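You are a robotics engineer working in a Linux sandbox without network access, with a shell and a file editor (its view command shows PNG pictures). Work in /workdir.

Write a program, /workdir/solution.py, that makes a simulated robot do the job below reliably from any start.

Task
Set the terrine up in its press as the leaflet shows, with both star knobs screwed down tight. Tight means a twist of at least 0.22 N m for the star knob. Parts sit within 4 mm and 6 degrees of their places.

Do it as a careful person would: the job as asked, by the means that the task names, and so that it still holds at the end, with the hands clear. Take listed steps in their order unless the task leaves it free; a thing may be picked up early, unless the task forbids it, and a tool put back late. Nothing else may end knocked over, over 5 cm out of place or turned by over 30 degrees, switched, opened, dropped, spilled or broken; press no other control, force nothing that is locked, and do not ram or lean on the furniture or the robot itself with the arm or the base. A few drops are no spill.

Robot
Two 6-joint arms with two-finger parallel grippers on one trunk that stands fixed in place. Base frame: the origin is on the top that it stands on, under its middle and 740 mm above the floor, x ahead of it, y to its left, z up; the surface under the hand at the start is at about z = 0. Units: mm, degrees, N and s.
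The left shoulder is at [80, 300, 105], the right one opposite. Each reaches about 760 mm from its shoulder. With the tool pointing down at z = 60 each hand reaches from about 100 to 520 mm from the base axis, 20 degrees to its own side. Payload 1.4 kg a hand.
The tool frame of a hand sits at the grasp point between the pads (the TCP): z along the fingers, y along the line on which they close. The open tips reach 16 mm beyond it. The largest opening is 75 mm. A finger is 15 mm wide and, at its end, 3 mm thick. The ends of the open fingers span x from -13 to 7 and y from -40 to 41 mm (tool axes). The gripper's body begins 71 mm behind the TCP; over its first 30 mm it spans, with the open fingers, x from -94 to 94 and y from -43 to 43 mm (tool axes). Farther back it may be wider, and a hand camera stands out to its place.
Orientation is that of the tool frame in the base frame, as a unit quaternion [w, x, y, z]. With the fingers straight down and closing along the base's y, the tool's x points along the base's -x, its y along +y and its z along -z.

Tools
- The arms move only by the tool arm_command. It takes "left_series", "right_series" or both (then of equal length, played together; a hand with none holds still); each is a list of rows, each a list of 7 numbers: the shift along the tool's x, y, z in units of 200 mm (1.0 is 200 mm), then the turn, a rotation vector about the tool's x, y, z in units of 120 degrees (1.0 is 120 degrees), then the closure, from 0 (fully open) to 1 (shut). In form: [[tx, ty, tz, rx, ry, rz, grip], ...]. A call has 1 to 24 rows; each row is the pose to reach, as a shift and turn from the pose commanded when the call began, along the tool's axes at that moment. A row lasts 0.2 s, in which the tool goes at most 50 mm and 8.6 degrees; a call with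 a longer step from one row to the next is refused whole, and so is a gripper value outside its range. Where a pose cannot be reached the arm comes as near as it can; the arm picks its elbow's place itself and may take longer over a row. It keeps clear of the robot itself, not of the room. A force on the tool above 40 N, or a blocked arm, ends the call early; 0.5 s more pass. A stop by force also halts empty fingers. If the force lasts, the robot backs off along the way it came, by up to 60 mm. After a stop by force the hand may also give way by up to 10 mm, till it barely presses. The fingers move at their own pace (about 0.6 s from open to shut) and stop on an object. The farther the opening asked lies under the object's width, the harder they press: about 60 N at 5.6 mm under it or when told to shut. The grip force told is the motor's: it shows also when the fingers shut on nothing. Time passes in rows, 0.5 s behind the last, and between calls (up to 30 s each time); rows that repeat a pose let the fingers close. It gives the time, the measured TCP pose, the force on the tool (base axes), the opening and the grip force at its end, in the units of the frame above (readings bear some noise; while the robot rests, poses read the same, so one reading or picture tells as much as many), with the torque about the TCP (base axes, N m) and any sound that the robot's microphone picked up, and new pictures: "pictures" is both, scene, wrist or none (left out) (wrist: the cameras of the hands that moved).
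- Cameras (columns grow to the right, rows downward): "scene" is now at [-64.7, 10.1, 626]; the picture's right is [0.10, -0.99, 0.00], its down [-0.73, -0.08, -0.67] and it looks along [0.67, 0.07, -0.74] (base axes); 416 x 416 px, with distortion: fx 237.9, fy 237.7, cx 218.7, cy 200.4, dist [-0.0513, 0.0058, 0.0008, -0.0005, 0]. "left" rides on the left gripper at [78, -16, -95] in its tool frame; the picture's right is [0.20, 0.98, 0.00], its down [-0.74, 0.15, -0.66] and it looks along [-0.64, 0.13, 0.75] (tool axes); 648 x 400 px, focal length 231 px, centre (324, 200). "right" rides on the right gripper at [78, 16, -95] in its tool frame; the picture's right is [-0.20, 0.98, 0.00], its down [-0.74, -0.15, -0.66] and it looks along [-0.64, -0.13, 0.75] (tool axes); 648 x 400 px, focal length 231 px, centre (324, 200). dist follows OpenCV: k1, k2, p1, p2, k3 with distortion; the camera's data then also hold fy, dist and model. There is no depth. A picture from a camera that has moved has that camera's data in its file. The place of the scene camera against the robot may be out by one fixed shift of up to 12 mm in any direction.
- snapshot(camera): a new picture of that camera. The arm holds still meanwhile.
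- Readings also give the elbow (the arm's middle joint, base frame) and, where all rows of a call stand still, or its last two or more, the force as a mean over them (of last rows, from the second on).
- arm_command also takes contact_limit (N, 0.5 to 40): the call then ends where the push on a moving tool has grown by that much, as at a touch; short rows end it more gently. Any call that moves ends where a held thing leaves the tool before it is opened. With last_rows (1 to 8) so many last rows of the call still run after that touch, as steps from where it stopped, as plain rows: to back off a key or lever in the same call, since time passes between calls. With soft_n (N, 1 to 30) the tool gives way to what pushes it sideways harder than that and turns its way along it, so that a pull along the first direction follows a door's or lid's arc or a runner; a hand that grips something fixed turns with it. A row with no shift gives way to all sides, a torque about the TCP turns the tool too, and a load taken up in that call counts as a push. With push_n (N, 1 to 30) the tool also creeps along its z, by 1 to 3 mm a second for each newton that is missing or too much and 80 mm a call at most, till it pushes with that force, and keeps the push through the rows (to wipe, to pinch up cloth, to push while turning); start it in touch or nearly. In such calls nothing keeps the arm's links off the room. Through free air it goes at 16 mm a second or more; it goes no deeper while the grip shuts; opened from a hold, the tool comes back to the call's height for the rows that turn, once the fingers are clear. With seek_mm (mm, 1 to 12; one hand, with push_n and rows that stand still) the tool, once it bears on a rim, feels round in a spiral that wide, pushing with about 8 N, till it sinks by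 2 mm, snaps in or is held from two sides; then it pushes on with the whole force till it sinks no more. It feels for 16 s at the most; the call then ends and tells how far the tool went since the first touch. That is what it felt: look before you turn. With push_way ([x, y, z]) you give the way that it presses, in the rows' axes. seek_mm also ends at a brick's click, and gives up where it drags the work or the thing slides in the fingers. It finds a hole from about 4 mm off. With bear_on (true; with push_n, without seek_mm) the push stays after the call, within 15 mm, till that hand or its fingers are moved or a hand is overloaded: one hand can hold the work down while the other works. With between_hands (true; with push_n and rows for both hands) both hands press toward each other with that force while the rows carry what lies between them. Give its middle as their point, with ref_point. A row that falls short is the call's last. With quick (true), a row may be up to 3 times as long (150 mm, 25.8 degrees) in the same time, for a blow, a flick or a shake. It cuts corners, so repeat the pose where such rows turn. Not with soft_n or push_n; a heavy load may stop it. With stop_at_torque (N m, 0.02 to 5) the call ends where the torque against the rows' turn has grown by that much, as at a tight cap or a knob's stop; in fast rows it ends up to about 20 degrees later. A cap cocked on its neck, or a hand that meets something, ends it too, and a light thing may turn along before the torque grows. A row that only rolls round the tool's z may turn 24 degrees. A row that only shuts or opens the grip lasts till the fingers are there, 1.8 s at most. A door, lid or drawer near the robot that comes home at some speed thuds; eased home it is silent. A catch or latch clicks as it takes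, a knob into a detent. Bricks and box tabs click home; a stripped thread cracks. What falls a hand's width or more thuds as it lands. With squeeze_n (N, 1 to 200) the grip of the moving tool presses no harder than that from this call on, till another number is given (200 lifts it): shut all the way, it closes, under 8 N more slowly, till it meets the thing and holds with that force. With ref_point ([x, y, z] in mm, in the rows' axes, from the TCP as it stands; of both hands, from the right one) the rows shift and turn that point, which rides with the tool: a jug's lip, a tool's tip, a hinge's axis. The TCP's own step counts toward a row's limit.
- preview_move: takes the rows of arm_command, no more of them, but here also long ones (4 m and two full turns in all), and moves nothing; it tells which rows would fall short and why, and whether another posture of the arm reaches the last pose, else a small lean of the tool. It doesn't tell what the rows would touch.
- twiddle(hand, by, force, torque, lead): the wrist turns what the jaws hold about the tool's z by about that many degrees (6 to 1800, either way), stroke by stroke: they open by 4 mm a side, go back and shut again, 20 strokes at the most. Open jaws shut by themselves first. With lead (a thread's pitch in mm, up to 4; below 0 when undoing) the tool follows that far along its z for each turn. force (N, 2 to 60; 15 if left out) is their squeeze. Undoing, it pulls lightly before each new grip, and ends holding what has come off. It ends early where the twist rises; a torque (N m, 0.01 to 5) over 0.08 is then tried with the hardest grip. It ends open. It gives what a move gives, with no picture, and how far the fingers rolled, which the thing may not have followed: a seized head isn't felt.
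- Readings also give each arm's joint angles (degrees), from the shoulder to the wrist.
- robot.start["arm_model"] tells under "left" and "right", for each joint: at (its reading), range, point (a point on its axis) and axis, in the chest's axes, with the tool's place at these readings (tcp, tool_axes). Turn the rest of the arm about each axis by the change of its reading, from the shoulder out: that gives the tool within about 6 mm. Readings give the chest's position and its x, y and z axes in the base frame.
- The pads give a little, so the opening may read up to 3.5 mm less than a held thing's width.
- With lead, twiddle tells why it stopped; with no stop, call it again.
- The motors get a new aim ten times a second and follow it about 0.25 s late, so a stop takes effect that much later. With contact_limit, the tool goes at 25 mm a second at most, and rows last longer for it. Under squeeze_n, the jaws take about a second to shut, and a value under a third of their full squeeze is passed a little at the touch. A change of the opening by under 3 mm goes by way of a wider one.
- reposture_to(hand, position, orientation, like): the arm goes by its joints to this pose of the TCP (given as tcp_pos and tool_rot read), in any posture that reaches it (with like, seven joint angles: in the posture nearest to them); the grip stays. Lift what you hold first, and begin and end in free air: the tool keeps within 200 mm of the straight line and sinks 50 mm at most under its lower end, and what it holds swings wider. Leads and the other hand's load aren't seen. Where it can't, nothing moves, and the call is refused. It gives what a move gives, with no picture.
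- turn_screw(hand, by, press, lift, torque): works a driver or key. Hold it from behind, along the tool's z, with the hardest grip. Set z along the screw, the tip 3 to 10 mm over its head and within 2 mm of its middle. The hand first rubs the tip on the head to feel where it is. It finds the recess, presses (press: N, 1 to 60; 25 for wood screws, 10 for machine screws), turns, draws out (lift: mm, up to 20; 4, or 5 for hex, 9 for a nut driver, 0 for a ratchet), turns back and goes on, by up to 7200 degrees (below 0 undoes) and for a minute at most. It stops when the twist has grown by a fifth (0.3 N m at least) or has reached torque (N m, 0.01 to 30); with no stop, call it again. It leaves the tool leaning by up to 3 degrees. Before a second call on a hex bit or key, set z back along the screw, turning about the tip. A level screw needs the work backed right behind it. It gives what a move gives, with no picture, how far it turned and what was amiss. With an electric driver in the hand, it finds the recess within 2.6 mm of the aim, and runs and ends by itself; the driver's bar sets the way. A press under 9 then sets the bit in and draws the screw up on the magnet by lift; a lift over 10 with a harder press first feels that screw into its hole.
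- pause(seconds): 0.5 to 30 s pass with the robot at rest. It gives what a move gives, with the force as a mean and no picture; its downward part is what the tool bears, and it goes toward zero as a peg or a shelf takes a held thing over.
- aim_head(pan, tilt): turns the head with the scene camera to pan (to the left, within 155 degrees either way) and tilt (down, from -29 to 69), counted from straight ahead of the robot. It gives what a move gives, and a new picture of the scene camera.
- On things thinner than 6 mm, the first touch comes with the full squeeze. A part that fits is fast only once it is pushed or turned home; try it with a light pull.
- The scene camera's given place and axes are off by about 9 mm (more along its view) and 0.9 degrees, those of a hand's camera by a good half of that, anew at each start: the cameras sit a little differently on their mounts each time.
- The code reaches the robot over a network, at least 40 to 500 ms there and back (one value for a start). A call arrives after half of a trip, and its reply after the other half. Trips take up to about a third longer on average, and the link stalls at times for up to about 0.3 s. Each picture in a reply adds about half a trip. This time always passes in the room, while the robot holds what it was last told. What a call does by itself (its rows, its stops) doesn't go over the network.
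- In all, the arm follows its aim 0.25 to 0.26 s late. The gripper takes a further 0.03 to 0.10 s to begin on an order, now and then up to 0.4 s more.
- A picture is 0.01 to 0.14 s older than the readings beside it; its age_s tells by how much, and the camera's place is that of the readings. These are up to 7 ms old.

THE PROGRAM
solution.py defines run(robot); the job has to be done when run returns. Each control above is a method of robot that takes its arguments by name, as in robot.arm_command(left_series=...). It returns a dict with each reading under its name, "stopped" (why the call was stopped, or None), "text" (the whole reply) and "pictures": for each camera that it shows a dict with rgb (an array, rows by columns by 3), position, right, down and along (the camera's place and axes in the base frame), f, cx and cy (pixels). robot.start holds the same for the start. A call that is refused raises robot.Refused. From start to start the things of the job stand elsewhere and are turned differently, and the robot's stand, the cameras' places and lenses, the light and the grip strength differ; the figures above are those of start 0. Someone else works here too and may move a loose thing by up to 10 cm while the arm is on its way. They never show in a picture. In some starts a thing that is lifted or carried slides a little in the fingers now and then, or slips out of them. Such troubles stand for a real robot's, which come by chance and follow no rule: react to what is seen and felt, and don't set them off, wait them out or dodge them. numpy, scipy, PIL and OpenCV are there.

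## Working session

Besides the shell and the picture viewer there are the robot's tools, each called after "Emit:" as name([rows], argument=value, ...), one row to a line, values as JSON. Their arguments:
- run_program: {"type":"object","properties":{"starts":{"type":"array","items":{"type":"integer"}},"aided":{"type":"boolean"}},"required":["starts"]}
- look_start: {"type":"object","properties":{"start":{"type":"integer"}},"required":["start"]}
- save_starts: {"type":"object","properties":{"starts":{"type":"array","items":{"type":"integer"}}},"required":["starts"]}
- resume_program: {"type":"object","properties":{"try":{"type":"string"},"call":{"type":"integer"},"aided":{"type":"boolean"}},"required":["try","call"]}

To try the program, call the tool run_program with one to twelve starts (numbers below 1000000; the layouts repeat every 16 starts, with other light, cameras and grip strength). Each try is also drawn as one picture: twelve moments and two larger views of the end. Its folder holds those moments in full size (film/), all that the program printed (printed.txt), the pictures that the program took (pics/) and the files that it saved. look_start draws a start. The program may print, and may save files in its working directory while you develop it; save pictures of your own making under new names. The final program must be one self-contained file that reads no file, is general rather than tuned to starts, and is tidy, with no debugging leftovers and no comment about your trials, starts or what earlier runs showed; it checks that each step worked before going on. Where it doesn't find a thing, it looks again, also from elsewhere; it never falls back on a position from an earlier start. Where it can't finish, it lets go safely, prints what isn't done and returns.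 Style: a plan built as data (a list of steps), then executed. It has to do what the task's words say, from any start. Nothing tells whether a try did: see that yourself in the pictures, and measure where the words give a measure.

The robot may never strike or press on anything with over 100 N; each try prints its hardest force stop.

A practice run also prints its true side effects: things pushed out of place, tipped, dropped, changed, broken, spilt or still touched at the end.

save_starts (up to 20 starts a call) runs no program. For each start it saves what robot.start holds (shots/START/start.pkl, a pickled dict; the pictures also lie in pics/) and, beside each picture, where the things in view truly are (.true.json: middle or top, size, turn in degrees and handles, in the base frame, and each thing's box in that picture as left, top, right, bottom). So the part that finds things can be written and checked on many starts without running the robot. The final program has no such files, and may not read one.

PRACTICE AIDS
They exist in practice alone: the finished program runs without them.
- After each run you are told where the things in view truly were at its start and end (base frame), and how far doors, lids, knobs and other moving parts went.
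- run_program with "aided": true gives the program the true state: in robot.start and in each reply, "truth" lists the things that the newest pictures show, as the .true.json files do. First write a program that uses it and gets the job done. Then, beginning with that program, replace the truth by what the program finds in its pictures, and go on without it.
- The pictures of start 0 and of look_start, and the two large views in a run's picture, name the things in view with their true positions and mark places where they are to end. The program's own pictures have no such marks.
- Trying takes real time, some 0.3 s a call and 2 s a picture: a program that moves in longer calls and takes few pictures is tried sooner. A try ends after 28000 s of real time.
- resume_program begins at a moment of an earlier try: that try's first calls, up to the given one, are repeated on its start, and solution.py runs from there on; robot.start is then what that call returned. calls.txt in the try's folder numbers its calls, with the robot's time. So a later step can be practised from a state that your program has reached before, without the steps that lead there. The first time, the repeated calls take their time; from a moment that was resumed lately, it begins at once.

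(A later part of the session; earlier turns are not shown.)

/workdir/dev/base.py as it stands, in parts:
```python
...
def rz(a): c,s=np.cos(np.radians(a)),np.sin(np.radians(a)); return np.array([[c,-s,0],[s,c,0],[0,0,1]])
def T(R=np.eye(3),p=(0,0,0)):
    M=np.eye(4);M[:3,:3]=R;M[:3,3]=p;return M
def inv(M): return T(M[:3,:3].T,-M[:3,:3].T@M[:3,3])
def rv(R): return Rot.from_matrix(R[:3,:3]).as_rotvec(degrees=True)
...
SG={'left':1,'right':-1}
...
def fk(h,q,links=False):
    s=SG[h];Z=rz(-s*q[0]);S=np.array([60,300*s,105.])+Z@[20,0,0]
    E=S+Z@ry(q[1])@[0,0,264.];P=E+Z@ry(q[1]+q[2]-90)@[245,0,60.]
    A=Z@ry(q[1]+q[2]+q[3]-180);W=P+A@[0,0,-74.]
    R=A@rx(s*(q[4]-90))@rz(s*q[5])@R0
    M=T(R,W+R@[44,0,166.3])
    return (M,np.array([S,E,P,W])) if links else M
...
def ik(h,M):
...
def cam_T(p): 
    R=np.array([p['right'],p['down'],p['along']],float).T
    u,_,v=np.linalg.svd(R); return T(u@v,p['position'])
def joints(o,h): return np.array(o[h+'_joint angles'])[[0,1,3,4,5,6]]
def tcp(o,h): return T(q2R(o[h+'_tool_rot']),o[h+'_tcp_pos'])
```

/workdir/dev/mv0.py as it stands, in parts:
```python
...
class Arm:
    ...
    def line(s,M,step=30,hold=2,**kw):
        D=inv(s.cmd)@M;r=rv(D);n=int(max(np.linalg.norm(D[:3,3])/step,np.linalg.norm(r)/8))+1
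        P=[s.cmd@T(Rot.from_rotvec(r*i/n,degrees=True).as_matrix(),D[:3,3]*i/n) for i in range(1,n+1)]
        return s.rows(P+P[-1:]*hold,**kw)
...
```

View /workdir/v/a.png

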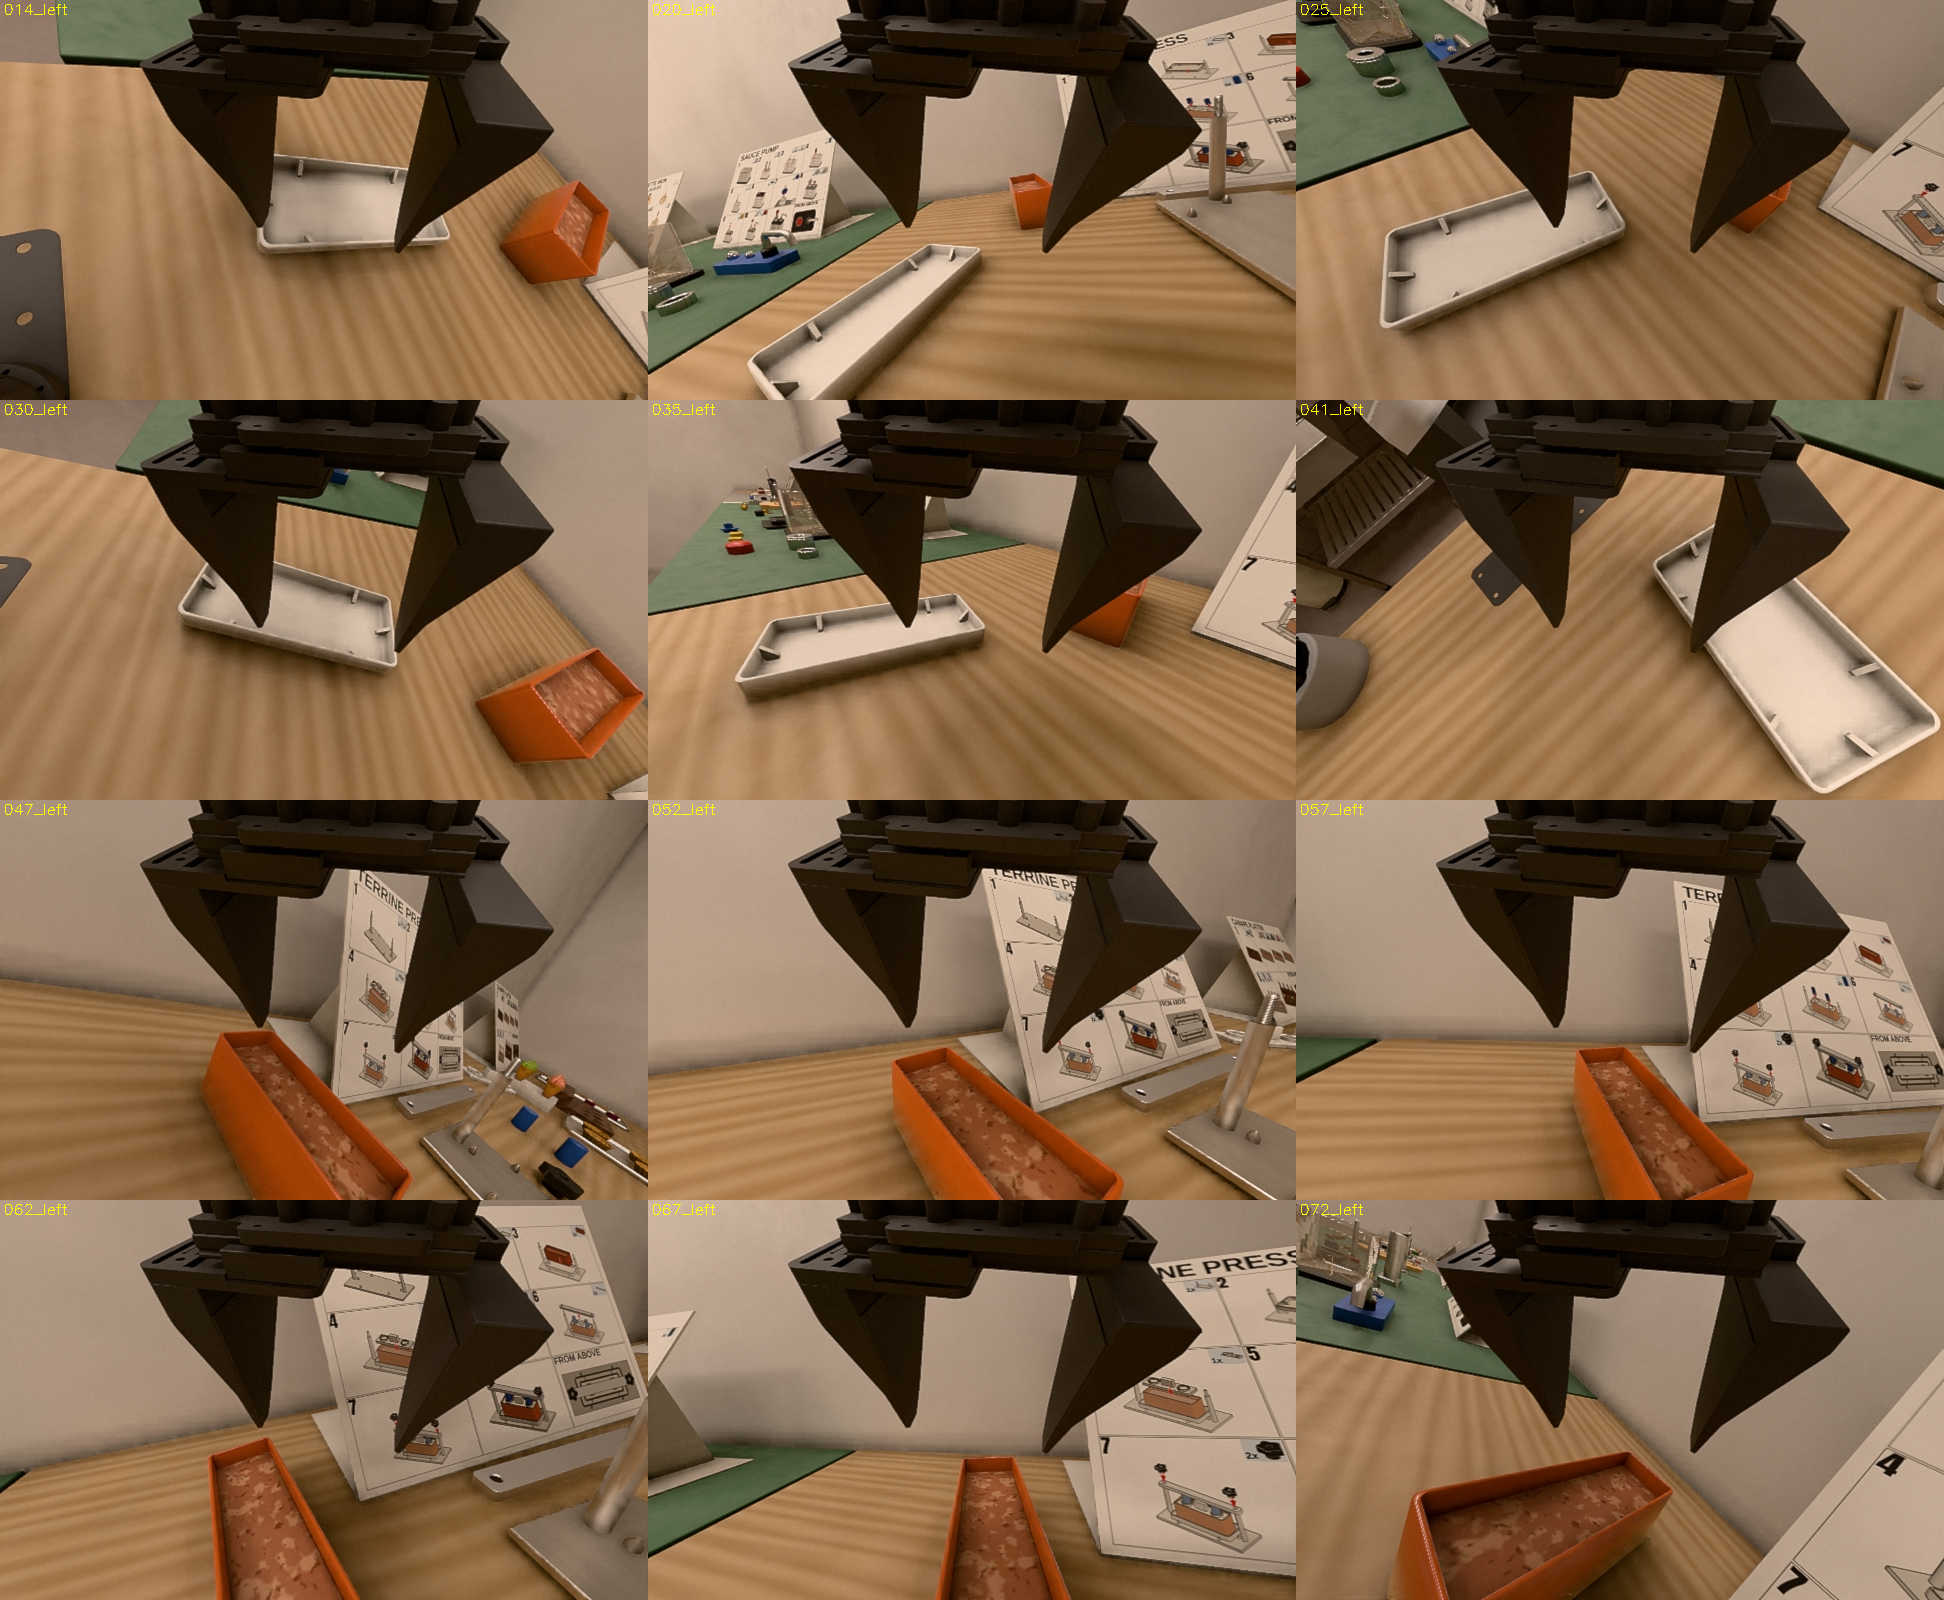

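View /workdir/v/b.png

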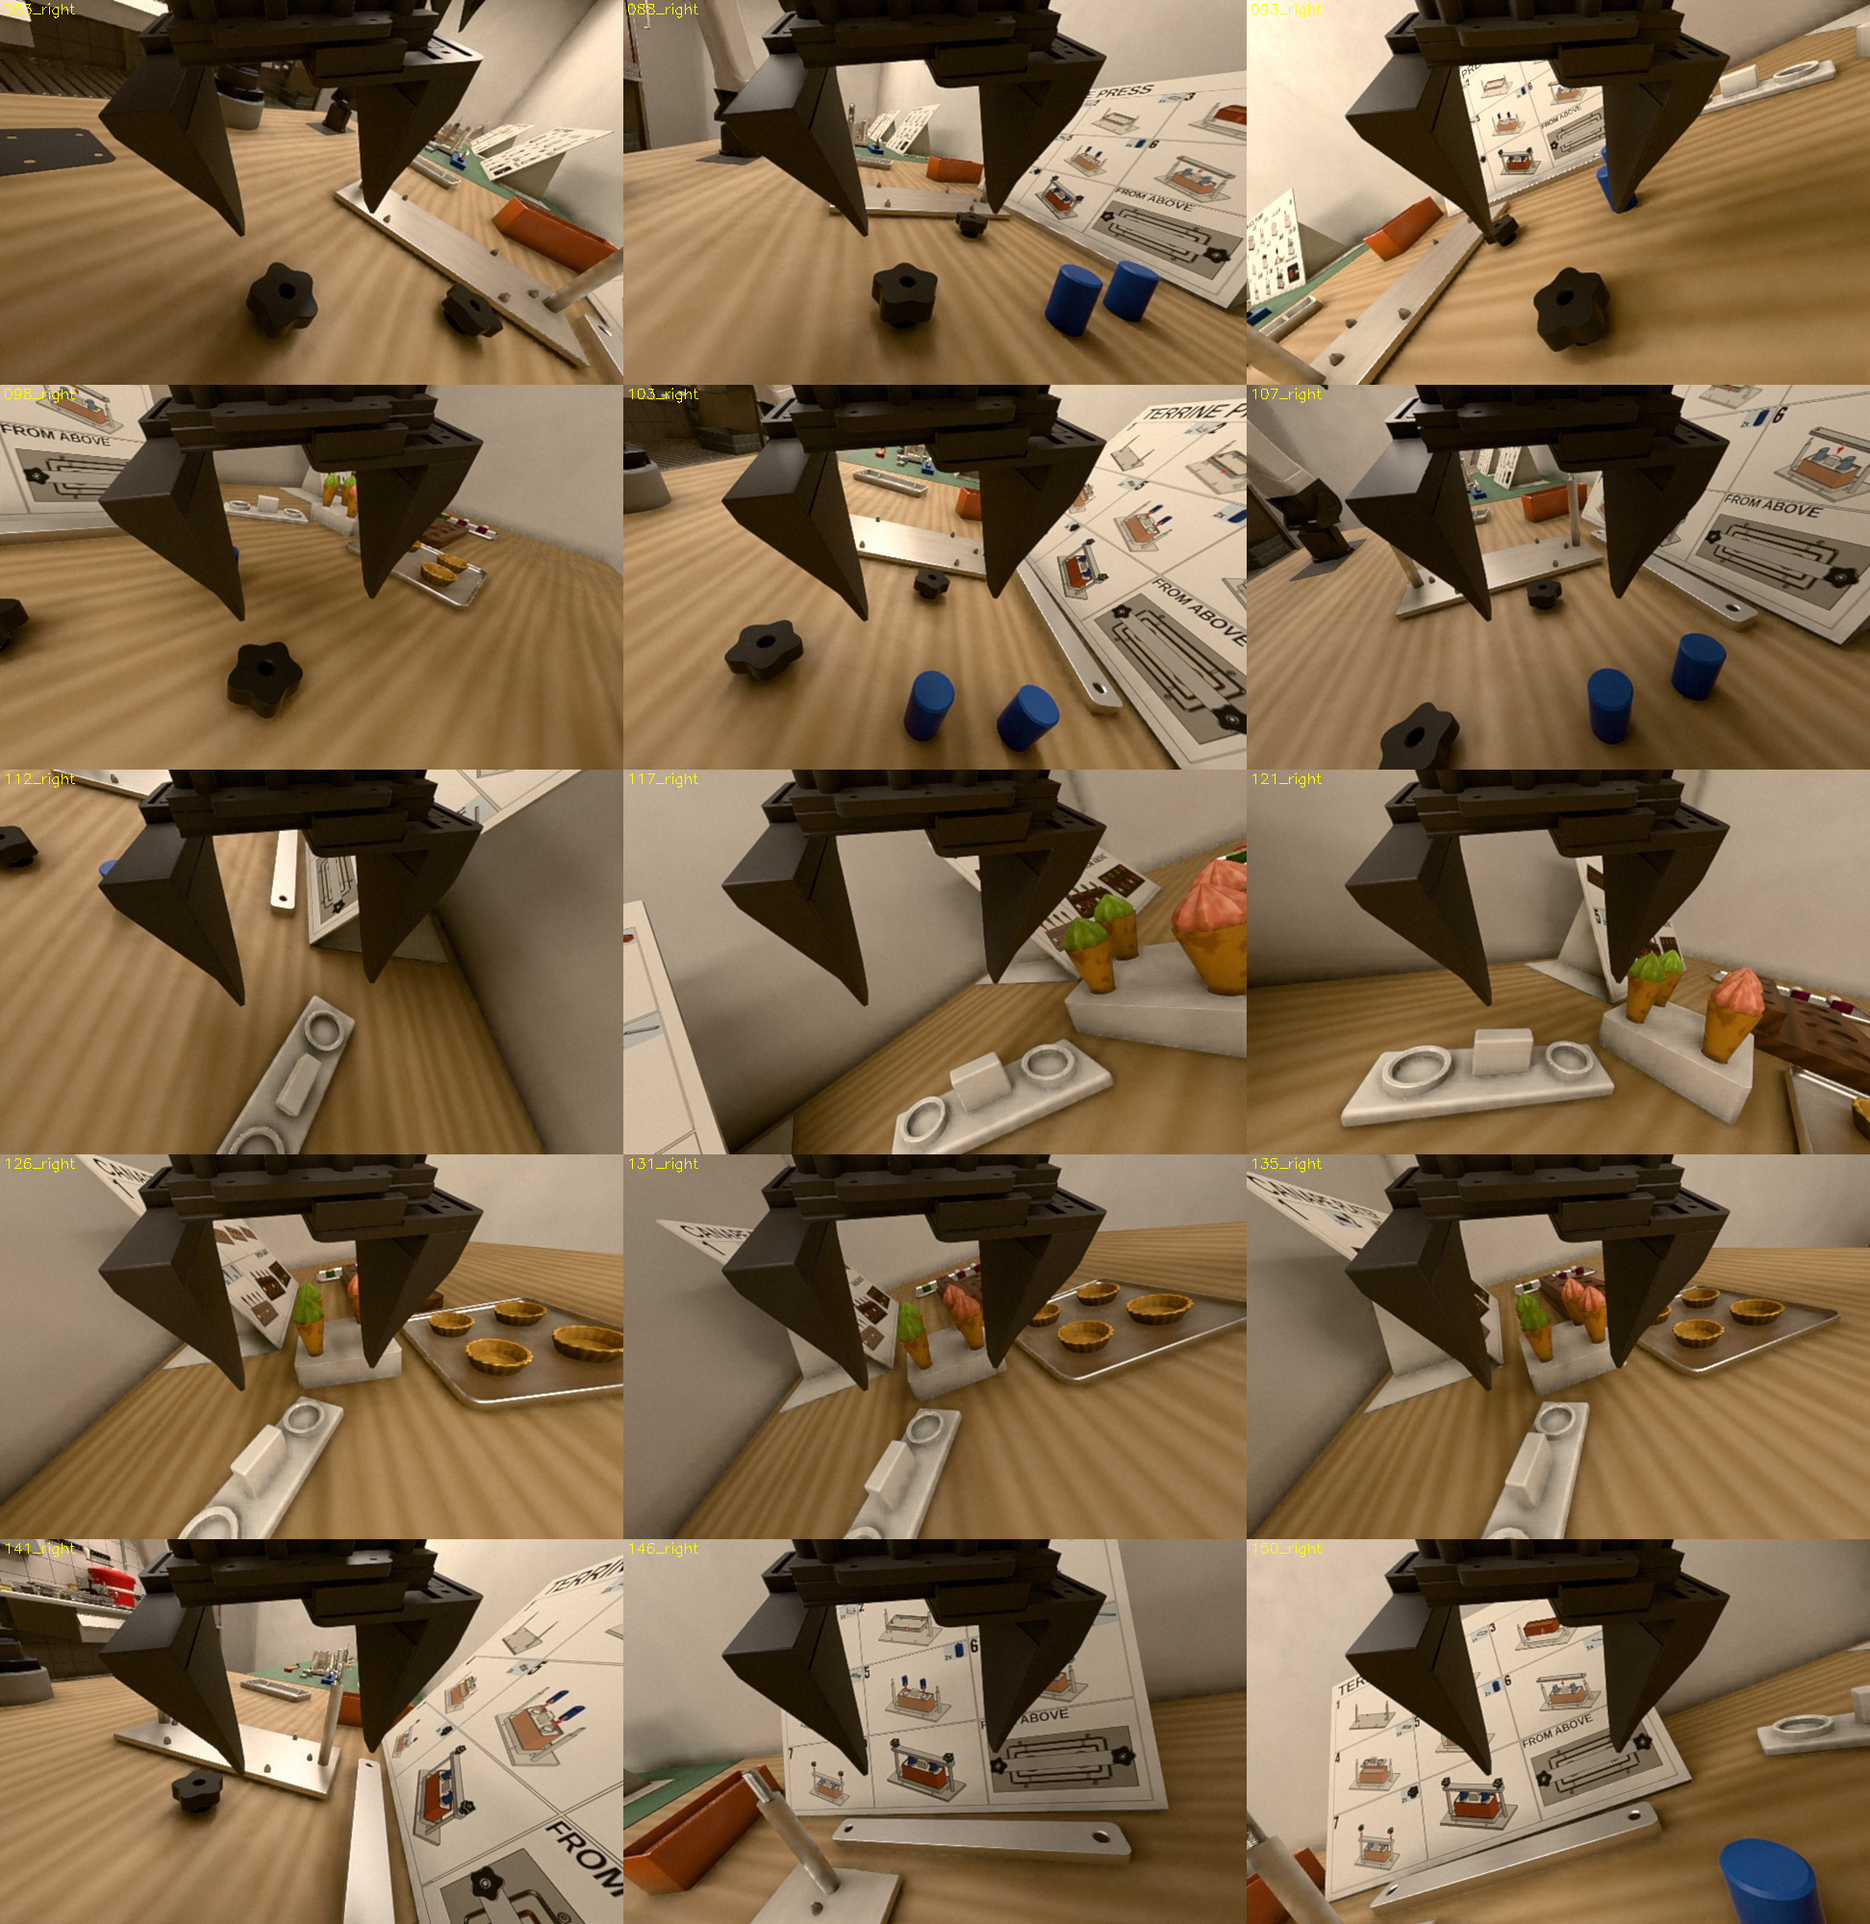

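```bash
cd /workdir; cat > dev/vis0.py <<'E'
from base import *
def rrect(a,b,r,step=3.,c=(0,0)):
    """outline samples (xy, outward normal) of a rounded rectangle of half sizes a,b"""
    P=[];N=[]
    for k,(u,v) in enumerate([(a,b),(b,a),(a,b),(b,a)]):
        Z=rz(90*k)[:2,:2];n=int(round(2*(v-r)/step))
        if n>0:
            t=((np.arange(n)+.5)/n*2-1)*(v-r);P.append(np.c_[np.full(n,u),t]@Z.T);N.append(np.tile(Z[:,0],(n,1)))
        n=int(round(r*np.pi/2/step*1.5))
        if n>0:
            t=(np.arange(n)+.5)/n*np.pi/2;d=np.c_[np.cos(t),np.sin(t)];P.append(([u-r,v-r]+r*d)@Z.T);N.append(d@Z.T)
    return np.vstack(P)+c,np.vstack(N)
def circle(r,c=(0,0),n=None):
    n=n or max(12,int(r*3));t=(np.arange(n)+.5)/n*2*np.pi;d=np.c_[np.cos(t),np.sin(t)];return r*d+c,d
class Shape:
    def __init__(s): s.P=[];s.D=[];s.N=[];s.K=[];s.rods=[];s.boxes=[];s.cyls=[];s.ids=[]
    def ring(s,o,z,kind,tag=0):
        """kind +1 top edge,-1 bottom edge,0 always"""
        P,N=o;n=len(P);s.P.append(np.c_[P,np.full(n,z)]);s.D.append(np.c_[-N[:,1],N[:,0],np.zeros(n)]);s.N.append(np.c_[N,np.zeros(n)]);s.K.append(np.full(n,kind));return s
    def rod(s,c,r,z0,z1,r1=None): s.rods.append((c[0],c[1],r,z0,z1,r if r1 is None else r1));return s
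    def slab(s,a,b,r,z0,z1,c=(0,0),step=3.,solid=True):
        o=rrect(a,b,r,step,c);s.ring(o,z1,1).ring(o,z0,-1)
        for i in (-1,1):
            for j in (-1,1): s.rods.append((c[0]+i*(a-r),c[1]+j*(b-r),r,z0,z1,r,i,j))
        if solid: s.boxes.append(([c[0]-a+r*.3,c[1]-b+r*.3,z0],[c[0]+a-r*.3,c[1]+b-r*.3,z1]))
        return s
    def cyl(s,r,z0,z1,c=(0,0),top=True,bottom=True):
        if top: s.ring(circle(r,c),z1,1)
        if bottom: s.ring(circle(r,c),z0,-1)
        s.rod(c,r,z0,z1);s.cyls.append((c[0],c[1],r,z0,z1));return s
    def done(s):
        s.P,s.D,s.N,s.K=np.vstack(s.P),np.vstack(s.D),np.vstack(s.N),np.concatenate(s.K);return s
    def edges(s,e):
        v=e-s.P;face=(v*s.N).sum(1)>0
        ok=face|(s.K*v[:,2]>0)|(s.K==0)
        P=[s.P];D=[s.D];O=[ok]
        for x,y,r,z0,z1,r1,*qd in s.rods:
            d=e[:2]-[x,y];L=np.hypot(*d);a=np.arctan2(d[1],d[0]);b=np.arccos(min(r/L,1));n=max(2,int((z1-z0)/2.5));t=(np.arange(n)+.5)/n
            for ang in (a-b,a+b):
                c,sn=np.cos(ang),np.sin(ang);rr=r+(r1-r)*t
                P.append(np.c_[x+rr*c,y+rr*sn,z0+(z1-z0)*t]);dd=np.array([(r1-r)*c,(r1-r)*sn,z1-z0]);D.append(np.tile(dd/np.linalg.norm(dd),(n,1)))
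                O.append(np.full(n,not qd or (c*qd[0]>=0 and sn*qd[1]>=0)))
        return np.vstack(P),np.vstack(D),np.concatenate(O)
    def hides(s,e,P,m=-.4):
        d=P-e;d=np.where(abs(d)<1e-9,1e-9,d);out=np.zeros(len(P),bool)
        for lo,hi in s.boxes:
            a=(np.array(lo)-m-e)/d;b=(np.array(hi)+m-e)/d
            t0=np.minimum(a,b).max(1);t1=np.maximum(a,b).min(1);out|=(t0<t1)&(t0<1)&(t1>0)
        for x,y,r,z0,z1 in s.cyls:
            o=e[:2]-[x,y];A=(d[:,:2]**2).sum(1);B=d[:,:2]@o;q=B*B-A*(o@o-(r+m)**2);w=np.sqrt(np.maximum(q,0))
            a=(z0-m-e[2])/d[:,2];b=(z1+m-e[2])/d[:,2]
            t0=np.maximum((-B-w)/A,np.minimum(a,b));t1=np.minimum((-B+w)/A,np.maximum(a,b));out|=(q>0)&(t0<t1)&(t0<1)&(t1>0)
        return out
def project(p,X):
    x=X[...,0]/X[...,2];y=X[...,1]/X[...,2]
    if p.get('dist') is not None:
        k1,k2,p1,p2,k3=p['dist'][:5];r=x*x+y*y;f=1+r*(k1+r*(k2+r*k3))
        x,y=x*f+2*p1*x*y+p2*(r+2*x*x),y*f+p1*(r+2*y*y)+2*p2*x*y
    return np.stack([p['f']*x+p['cx']-.5,p.get('fy',p['f'])*y+p['cy']-.5],-1)
def app(M,P): return P@M[:3,:3].T+M[:3,3]
def sample(img,uv):
    uv=uv.astype(np.float32);return cv2.remap(img,uv[...,0],uv[...,1],cv2.INTER_CUBIC,borderMode=cv2.BORDER_REPLICATE)
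def prep(p):
    if 'img' not in p:
        p['img']=cv2.GaussianBlur(np.log(p['rgb'].astype(np.float32)+25),(0,0),.6)
    return p['img']
def profiles(p,uv,n,R,st=.5):
    s=np.arange(-R,R+st/2,st);t=np.c_[-n[:,1],n[:,0]];s2=np.arange(-R-st,R+1.5*st,st)
    I=sum(sample(prep(p),uv[:,None]+n[:,None]*s2[None,:,None]+k*t[:,None]) for k in (-1,0,1))/3
    g=(I[:,2:]-I[:,:-2])/(2*st);m=g.mean(2,keepdims=True)
    return s,np.sqrt(m[...,0]**2+4*((g-m)**2).sum(2))
def peaks(s,g):
    c=g[:,1:-1];pk=(c>=g[:,:-2])&(c>g[:,2:])
    off=.5*(g[:,:-2]-g[:,2:])/np.minimum(g[:,:-2]-2*c+g[:,2:],-1e-9)
    return s[1:-1]+np.clip(off,-.5,.5)*(s[1]-s[0]),pk*(c*c/(c*c+.04**2))*np.sqrt(np.minimum(c,.2)/.2)
def visible(p,shape,X,mask=None):
    e=inv(X)[:3,3];P,D,ok=shape.edges(e);ok=ok&~shape.hides(e,P);C=app(X,P);ok&=C[:,2]>20
    C[~ok]=[0,0,1];uv=project(p,C);H,W=p['rgb'].shape[:2];ok&=(uv[:,0]>3)&(uv[:,0]<W-4)&(uv[:,1]>3)&(uv[:,1]<H-4)
    if mask is not None:
        i=np.clip(uv.round().astype(int),0,[W-1,H-1]);ok&=~mask[i[:,1],i[:,0]]
    return P,D,ok
def normals(p,X,P,D):
    uv=project(p,app(X,P));t=project(p,app(X,P+D*.5))-uv;L=np.linalg.norm(t,axis=1,keepdims=True)+1e-9
    return uv,np.c_[t[:,1],-t[:,0]]/L,L[:,0]*2
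def exp(x): return T(Rot.from_rotvec(x[3:],degrees=True).as_matrix(),x[:3])
def log(M): return np.r_[M[:3,3],rv(M)]
def draw(p,items,sc=2,box=None):
    im=cv2.resize(p['rgb'][...,::-1],None,fx=sc,fy=sc,interpolation=cv2.INTER_CUBIC)
    for shape,X in items:
        P,D,ok=visible(p,shape,X)
        for u in project(p,app(X,P[ok])): cv2.circle(im,tuple(((u+.5)*sc-.5).round().astype(int).tolist()),0 if sc<3 else 1,(0,255,0),-1)
    return im
def bundle(pics,Xs,make,par,free,masks,sched=((6,3),(4,2),(3,1.2),(2.5,.8),(2.5,.6),(2.5,.6)),fixpose=False):
    """fit poses and shape parameters; make(par)->Shape with constant sample count"""
    par=dict(par);Xs=list(Xs)
    for R,sig in sched:
        sh=make(par);alt=[make({**par,k:par[k]+.001}) for k in free];n=6*len(pics)+len(free);H=np.eye(n)*1e-3;b=np.zeros(n);st=[]
        for i,(p,X) in enumerate(zip(pics,Xs)):
            P,D,ok=visible(p,sh,X,masks[i]);P,D=P[ok],D[ok]
            if len(P)<10: st.append(0);continue
            uv,nr,L=normals(p,X,P,D);pos,w=peaks(*profiles(p,uv,nr,R))
            w=w*np.exp(-pos**2/2/sig**2);k=w.argmax(1);r=pos[np.arange(len(k)),k];w=w.max(1)*np.minimum(L*2.5,2)
            J=np.zeros((len(P),n))
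            for j in range(6): J[:,6*i+j]=((project(p,app(X@exp(np.eye(6)[j]*.01),P))-uv)*nr).sum(1)/.01
            for j,a in enumerate(alt):
                Pa=a.edges(inv(X)[:3,3])[0]
                if len(Pa)==len(ok): J[:,6*len(pics)+j]=((project(p,app(X,Pa[ok]))-uv)*nr).sum(1)/.001
                else: print('count',free[j])
            H+=J.T@(J*w[:,None]);b+=J.T@(w*r);st.append(round(float((w/np.minimum(L*2.5,2)).mean()),2))
        H[6*len(pics):,6*len(pics):]+=np.eye(len(free))*1
        x=np.linalg.solve(H,b);Xs=[X@exp(x[6*i:6*i+6]) for i,X in enumerate(Xs)]
        for j,k in enumerate(free): par[k]+=x[6*len(pics)+j]
    return Xs,par,st
def score_map(p):
    if 'ori' not in p:
        I=prep(p);gx=cv2.Sobel(I,-1,1,0,scale=1/8);gy=cv2.Sobel(I,-1,0,1,scale=1/8);O=[]
        for a in np.arange(8)*np.pi/8:
            g=gx*np.cos(a)+gy*np.sin(a);m=g.mean(2,keepdims=True);O.append(m[...,0]**2+4*((g-m)**2).sum(2))
        O=np.array(O);O=np.maximum(O-np.roll(O,4,0)*2,0);p['ori']=(O/(O+.04**2)).astype(np.float32)
    return p['ori']
def search(p,shape,X,mask,sig,n=20000,blur=1.5,seed=0,keep=1):
    """random search; perturbation in the camera frame"""
    O=np.array([cv2.GaussianBlur(o,(0,0),blur) for o in score_map(p)]);O-=np.array([cv2.GaussianBlur(o,(0,0),12) for o in O])*.8;O[:,mask]=0
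    P,D,ok=visible(p,shape,X,mask);P,D=P[ok],D[ok];k=max(1,len(P)//200);P,D=P[::k],D[::k]
    uv,nr,L=normals(p,X,P,D);b=np.round(np.arctan2(nr[:,1],nr[:,0])/np.pi*8).astype(int)%8
    x=np.random.default_rng(seed).normal(size=(n,6))*sig;Rm=Rot.from_rotvec(x[:,3:],degrees=True).as_matrix()
    U=project(p,np.einsum('nij,pj->npi',Rm,app(X,P))+x[:,None,:3]).round().astype(int);H,W=mask.shape
    sc=(O[b[None],np.clip(U[...,1],0,H-1),np.clip(U[...,0],0,W-1)]*np.minimum(L,1)).mean(1)
    return [exp(x[i])@X for i in np.argsort(-sc)[:keep]]
def grip_mask(pics,d=9):
    m=np.max([p['rgb'].mean(2)/np.percentile(p['rgb'],90) for p in pics],0)<.62
    m=cv2.morphologyEx(m.astype(np.uint8),cv2.MORPH_OPEN,np.ones((3,3)));m=cv2.morphologyEx(m,cv2.MORPH_CLOSE,np.ones((9,9)))
    return cv2.dilate(m,np.ones((d,d)))>0
def robust(p,shape,X,mask,sig=(4,4,4,2.5,2.5,2.5)):
    best=None
    for X1 in search(p,shape,X,mask,sig,keep=6):
        Xs,_,st=bundle([p],[X1],lambda a:shape,{},[],[mask],sched=((8,4),(6,3),(6,3),(4,2),(4,2),(3,1.2),(2.5,.8),(2.5,.8)))
        if best is None or st[0]>best[0]: best=(st[0],Xs[0])
    return best
def tile(ims,cols):
    H=max(i.shape[0] for i in ims);W=max(i.shape[1] for i in ims)
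    ims=[cv2.copyMakeBorder(i,0,H-i.shape[0],0,W-i.shape[1],0) for i in ims]
    while len(ims)%cols: ims.append(np.zeros_like(ims[0]))
    return np.vstack([np.hstack(ims[i:i+cols]) for i in range(0,len(ims),cols)])
E
cat > dev/g1.py <<'E'
from vis0 import *
L=[e for e in pickle.load(open('../runs/003_start0/log.pkl','rb')) if e['kind']=='pic' and e['tag']=='terrine press']
MK={h:grip_mask([e['pic'] for e in L if e['h']==h]) for h in SG}
pickle.dump(MK,open('mk0.pkl','wb'))
def press(a):
    s=Shape().slab(135,58,1,0,a['t'])
    for i in (-1,1):
        s.cyl(a['pr'],a['t'],a['ph'],(i*a['px'],0),bottom=False).cyl(a['sr'],a['ph'],a['top'],(i*a['px'],0),bottom=False)
        if a.get('pins'):
          for c in [(i*a['ex'],0),(i*a['qx'],a['qy']),(i*a['qx'],-a['qy'])]: s.rod(c,a['qr'],a['t'],a['t']+a['qh']).rod(c,a['qr'],a['t']+a['qh'],a['t']+a['qH'],1.)
    return s.done()
par=dict(t=6.1,pr=7,ph=110.1,px=118,sr=3.9,top=134)
W=T(rz(-2),[380,17,0]);Xs=[]
for e in L:
    s,X=robust(e['pic'],press(par),inv(cam_T(e['pic']))@W,MK[e['h']]);Xs.append(X)
pics=[e['pic'] for e in L];M=[MK[e['h']] for e in L]
for k in range(2):
  Xs,par,st=bundle(pics,Xs,press,par,list(par),M);print({k:round(float(v),2) for k,v in par.items()},st)
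pickle.dump((Xs,par),open('g1.pkl','wb'))
for e,X,s in zip(L,Xs,st):
    h=e['h'];C=W@inv(X);Tt=C@inv(cam_T(e['pic']))@tcp(e,h);Tr=tcp(e,h)
    print(h[0],joints(e,h).round(0),s,'dcam',(C[:3,3]-e['pic']['position']).round(1),'dtcp',(Tt[:3,3]-Tr[:3,3]).round(1),'rot',rv(Tt@inv(Tr)).round(1))
cv2.imwrite('../v/a.png',tile([draw(pics[i],[(press(par),Xs[i])],1.4) for i in (1,4,9,10,13,18)],2))
E
cd dev; time python3 g1.py
```

```text
{'t': 0.05, 'pr': 6.85, 'ph': 100.34, 'px': 118.5, 'sr': 3.73, 'top': 123.65} [0.82, 0.73, 0.71, 0.68, 0.69, 0.75, 0.79, 0.78, 0.78, 0.78, 0.79, 0.75, 0.57, 0.7, 0.75, 0.81, 0.73, 0.82, 0.79, 0.78, 0.82, 0.78, 0.73, 0.8]
{'t': 0.04, 'pr': 6.85, 'ph': 100.23, 'px': 118.55, 'sr': 3.74, 'top': 123.46} [0.82, 0.73, 0.71, 0.69, 0.7, 0.75, 0.79, 0.78, 0.79, 0.78, 0.79, 0.75, 0.58, 0.7, 0.75, 0.81, 0.73, 0.82, 0.79, 0.78, 0.82, 0.78, 0.73, 0.8]
l [  43.   -1.   92.   67.   88. -106.] 0.82 dcam [-6.4 -5.5 -5.1] dtcp [-5.5 -4.9 -6. ] rot [ 0.5 -0.4  0.2]
l [ 29.  18.  65.  80.  76. -66.] 0.73 dcam [-0.5 -5.9 -4.1] dtcp [-0.3 -5.5 -4.9] rot [ 0.5 -0.6 -0.3]
l [ 43.   9.  82.  69.  81. -62.] 0.71 dcam [-0.2 -5.9 -5.1] dtcp [-0.1 -5.3 -6. ] rot [ 0.5 -0.4 -0.2]
l [ 39.   9.  79.  74.  75. -54.] 0.69 dcam [-0.5 -6.6 -5.3] dtcp [-0.3 -6.1 -6.2] rot [ 0.5 -0.7 -0.2]
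l [ 44.   8.  80.  72.  80. -32.] 0.7 dcam [ 2.1 -3.6 -6.2] dtcp [ 2.6 -3.3 -6.4] rot [ 0.3 -0.5 -0. ]
l [26. -8. 98. 59. 63. -8.] 0.75 dcam [ 2.  -0.3 -7.8] dtcp [ 2.3 -0.2 -7.3] rot [ 0.3 -0.7 -0. ]
l [50. -7. 98. 56. 99. 10.] 0.79 dcam [ 1.3 -0.2 -6.3] dtcp [ 1.6 -0.  -5.6] rot [ 0.5 -0.6 -0.1]
l [40.  2. 86. 68. 98. 16.] 0.78 dcam [ 0.5 -0.3 -6.6] dtcp [ 0.9 -0.3 -5.6] rot [ 0.4 -0.6 -0.2]
l [ 57. -15. 106.  58. 110.  29.] 0.79 dcam [ 0.6  0.9 -7.5] dtcp [ 0.9  1.1 -6.3] rot [ 0.5 -0.7 -0. ]
l [ 56.  16.  74.  76. 116.  63.] 0.78 dcam [-1.9  0.7 -7.1] dtcp [-1.4  0.6 -5.9] rot [ 0.7 -0.4 -0.4]
l [ 38.  13.  75.  76.  96. 104.] 0.79 dcam [ -6.2   2.8 -10. ] dtcp [-4.8  4.  -8.5] rot [ 0.9 -0.7 -0.3]
l [ 34.  12.  76.  76.  91. 104.] 0.75 dcam [ -6.3   3.  -10. ] dtcp [-4.8  4.2 -8.6] rot [ 0.8 -0.7 -0.3]
r [ 46.  24.  61.  75.  88. -81.] 0.58 dcam [-2.1  1.  -7.3] dtcp [-0.7  3.5 -4.5] rot [ 1.7 -0.1 -0.7]
r [ 51.  23.  60.  76. 103. -30.] 0.7 dcam [-4.  -0.3 -9.1] dtcp [-2.1  1.4 -4.9] rot [ 2.5 -0.4 -0.9]
r [ 69.  14.  73.  76. 108. -24.] 0.75 dcam [ -7.7   1.9 -12.1] dtcp [-5.6  4.  -7.5] rot [ 2.7 -0.2 -1.2]
r [ 49. -14. 106.  48.  88.   9.] 0.81 dcam [-5.2 -1.6 -6.3] dtcp [-4.3 -1.7 -3. ] rot [ 2.2 -0.4 -0.6]
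r [ 54.  -9. 100.  56. 107.  17.] 0.73 dcam [-5.2  0.2 -7.1] dtcp [-4.4 -0.2 -4. ] rot [ 2.5 -0.6 -0.8]
r [55. -0. 87. 60. 96. 22.] 0.82 dcam [-4.5 -0.2 -6.6] dtcp [-3.3 -0.7 -3.8] rot [ 2.3 -0.3 -1.1]
r [48.  5. 79. 69. 92. 24.] 0.79 dcam [-4.7 -0.4 -5. ] dtcp [-3.8  0.1 -2.7] rot [ 2.  -0.5 -0.7]
r [ 70.   5.  88.  64. 125.  28.] 0.78 dcam [-6.5  2.4 -7.8] dtcp [-6.   2.  -5.7] rot [ 2.8 -0.1 -0.7]
r [ 54.   1.  91.  60. 104.  60.] 0.82 dcam [-6.3  0.3 -3.9] dtcp [-6.1  0.8 -3.6] rot [ 2.1 -0.4 -0.7]
r [ 58.  18.  62.  80. 110.  66.] 0.78 dcam [-4.6  1.3 -3.6] dtcp [-4.8  1.2 -3.9] rot [ 2.2 -0.4 -1.2]
r [ 64.  19.  71.  74. 125.  69.] 0.73 dcam [-5.6  2.8 -5.1] dtcp [-6.   1.9 -5.5] rot [ 2.4 -0.5 -1. ]
r [19. 12. 78. 73. 63. 85.] 0.8 dcam [-4.7 -3.  -5. ] dtcp [-3.2 -2.5 -4.6] rot [ 0.5 -0.9 -0.9]
real	0m24.665s
user	0m21.927s
sys	0m3.372s
```

View /workdir/v/a.png

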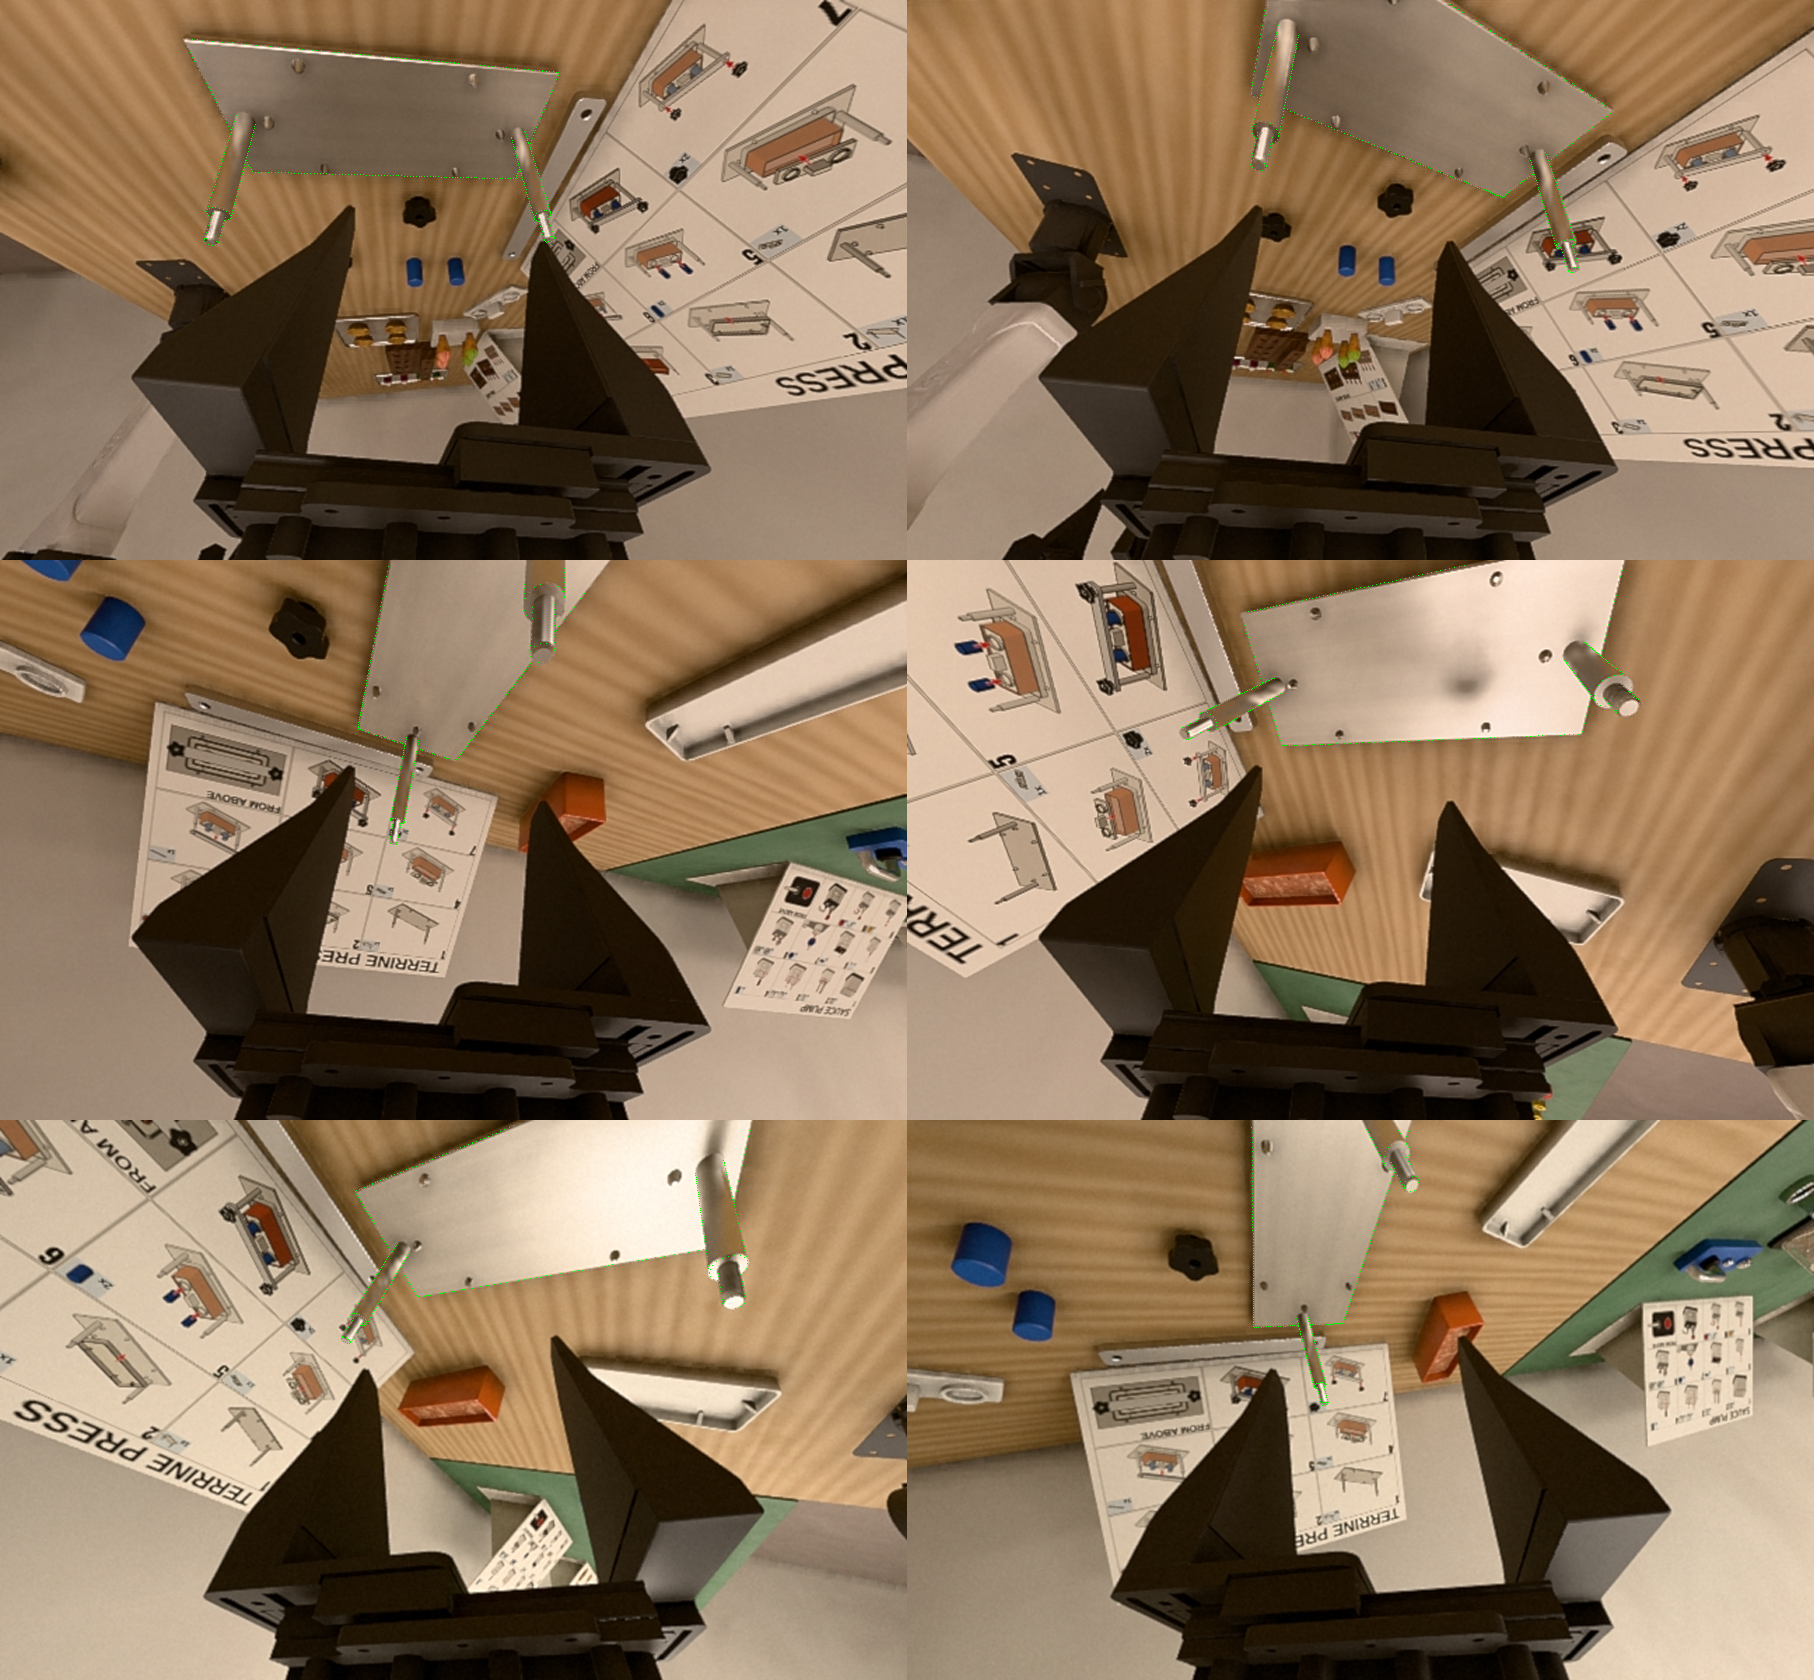

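```bash
cd /workdir/dev; cat > g2.py <<'E'
from vis0 import *
L=[e for e in pickle.load(open('../runs/003_start0/log.pkl','rb')) if e['kind']=='pic' and e['tag']=='terrine press']
MK=pickle.load(open('mk0.pkl','rb'));Xs,par=pickle.load(open('g1.pkl','rb'))
Xs=[X@T(p=[0,0,-10]) for X in Xs]
def press(a):
    s=Shape();s.ring(rrect(135,a['b'],1),10,1);s.boxes.append(([-135,-58,0],[135,58,10]))
    for i in (-1,1):
        s.cyl(a['pr'],10,a['ph'],(i*a['px'],0),bottom=False).cyl(a['sr'],a['ph'],a['top'],(i*a['px'],0),bottom=False)
    return s.done()
par=dict(b=58,pr=7,ph=110.1,px=118.5,sr=3.8,top=133.5)
pics=[e['pic'] for e in L];M=[MK[e['h']] for e in L]
for k in range(2):
  Xs,par,st=bundle(pics,Xs,press,par,list(par),M,sched=((3,1.2),(2.5,.8),(2.5,.6)));print({k:round(float(v),2) for k,v in par.items()})
pickle.dump(Xs,open('g2.pkl','wb'))
def rect(p,X,xr,yr,z,s=4,plane='z'):
    gx,gy=np.meshgrid(np.arange(xr[0],xr[1],1/s),np.arange(yr[1],yr[0],-1/s));zz=np.full_like(gx,z)
    G=np.stack([gx,gy,zz] if plane=='z' else [gx,zz,gy] if plane=='y' else [zz,gx,gy],-1)
    return sample(p['rgb'][...,::-1].copy(),project(p,app(X,G)))
acc=np.median([rect(p,X,(-140,140),(-62,62),10,5) for p,X in zip(pics,Xs)],0).astype(np.uint8)
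for x in range(-140,141,10): cv2.line(acc,((x+140)*5,0),((x+140)*5,14 if x%50 else 30),(0,255,0))
for y in range(-60,61,10): cv2.line(acc,(0,(62-y)*5),(14 if y%50 else 30,(62-y)*5),(0,255,0))
cv2.imwrite('../v/a.png',acc)
# arm error model
from scipy.optimize import least_squares
def grav(h,q):
    def U(q):
        M,l=fk(h,q,True);return 9.8e-3*(1.5*(l[0,2]+l[1,2])/2+1.0*(l[1,2]+l[2,2])/2+.45*l[2,2]+.4*l[3,2]+.7*app(M,np.array([-35,0,-95.]))[2])
    return np.array([(U(q+np.eye(6)[j]*.01)-U(q))/np.radians(.01) for j in range(6)])
for h in SG:
  E=[(e,X) for e,X in zip(L,Xs) if e['h']==h]
  for use in (0,1):
    def res(x):
        r=[];W=T(rz(-2+x[20]),[380+x[18],17+x[19],0])
        for e,X in E:
            q=ik(h,tcp(e,h));C=fk(h,q+x[:6]-use*x[12:18]*grav(h,q))@exp(x[6:12])@inv(tcp(e,h))@cam_T(e['pic'])
            r.append(log(inv(C)@W@inv(X))*[1,1,1,5,5,5])
        return np.r_[np.ravel(r),x[:6]/3,x[6:9]/6,x[9:12]/1.5,x[12:18],x[18:]*3]
    o=least_squares(res,np.zeros(21));print(h,o.x[:6],o.x[6:12],o.x[12:18],o.x[18:],'rms',o.fun[:72].reshape(-1,6).std(0)/[1,1,1,5,5,5])
E
python3 g2.py
```

```text
{'b': 57.86, 'pr': 6.85, 'ph': 110.15, 'px': 118.49, 'sr': 3.76, 'top': 133.27}
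{'b': 57.83, 'pr': 6.85, 'ph': 110.1, 'px': 118.54, 'sr': 3.77, 'top': 133.17}
left [ 0.71 -0.3   0.58 -0.36  0.78 -0.4 ] [-4.48  3.01 -2.85  0.04 -0.11 -0.04] [ 0.  0.  0. -0.  0. -0.] [-0.    0.12 -0.63] rms [0.53 0.55 0.57 0.1  0.11 0.15]
left [ 0.71 -0.28 -0.76 -0.16  0.78 -0.4 ] [-4.47  3.01 -2.9   0.04 -0.1  -0.04] [-0.    0.    0.25 -0.46  0.04  0.4 ] [ 0.01  0.1  -0.62] rms [0.55 0.52 0.55 0.09 0.11 0.15]
right [ 0.36 -1.39  1.96 -2.22 -0.37  1.12] [-0.94 -1.54 -5.27  0.07 -0.19  0.35] [ 0.  0.  0. -0.  0. -0.] [0.33 0.3  0.17] rms [1.05 1.23 0.81 0.19 0.13 0.1 ]
right [ 0.36 -2.01  3.8  -2.47 -0.33  1.1 ] [-0.83 -1.52 -4.53  0.12 -0.13  0.35] [ 0.    0.07 -0.34  0.64  0.72  0.43] [0.23 0.19 0.19] rms [1.04 0.87 0.67 0.15 0.12 0.11]
```

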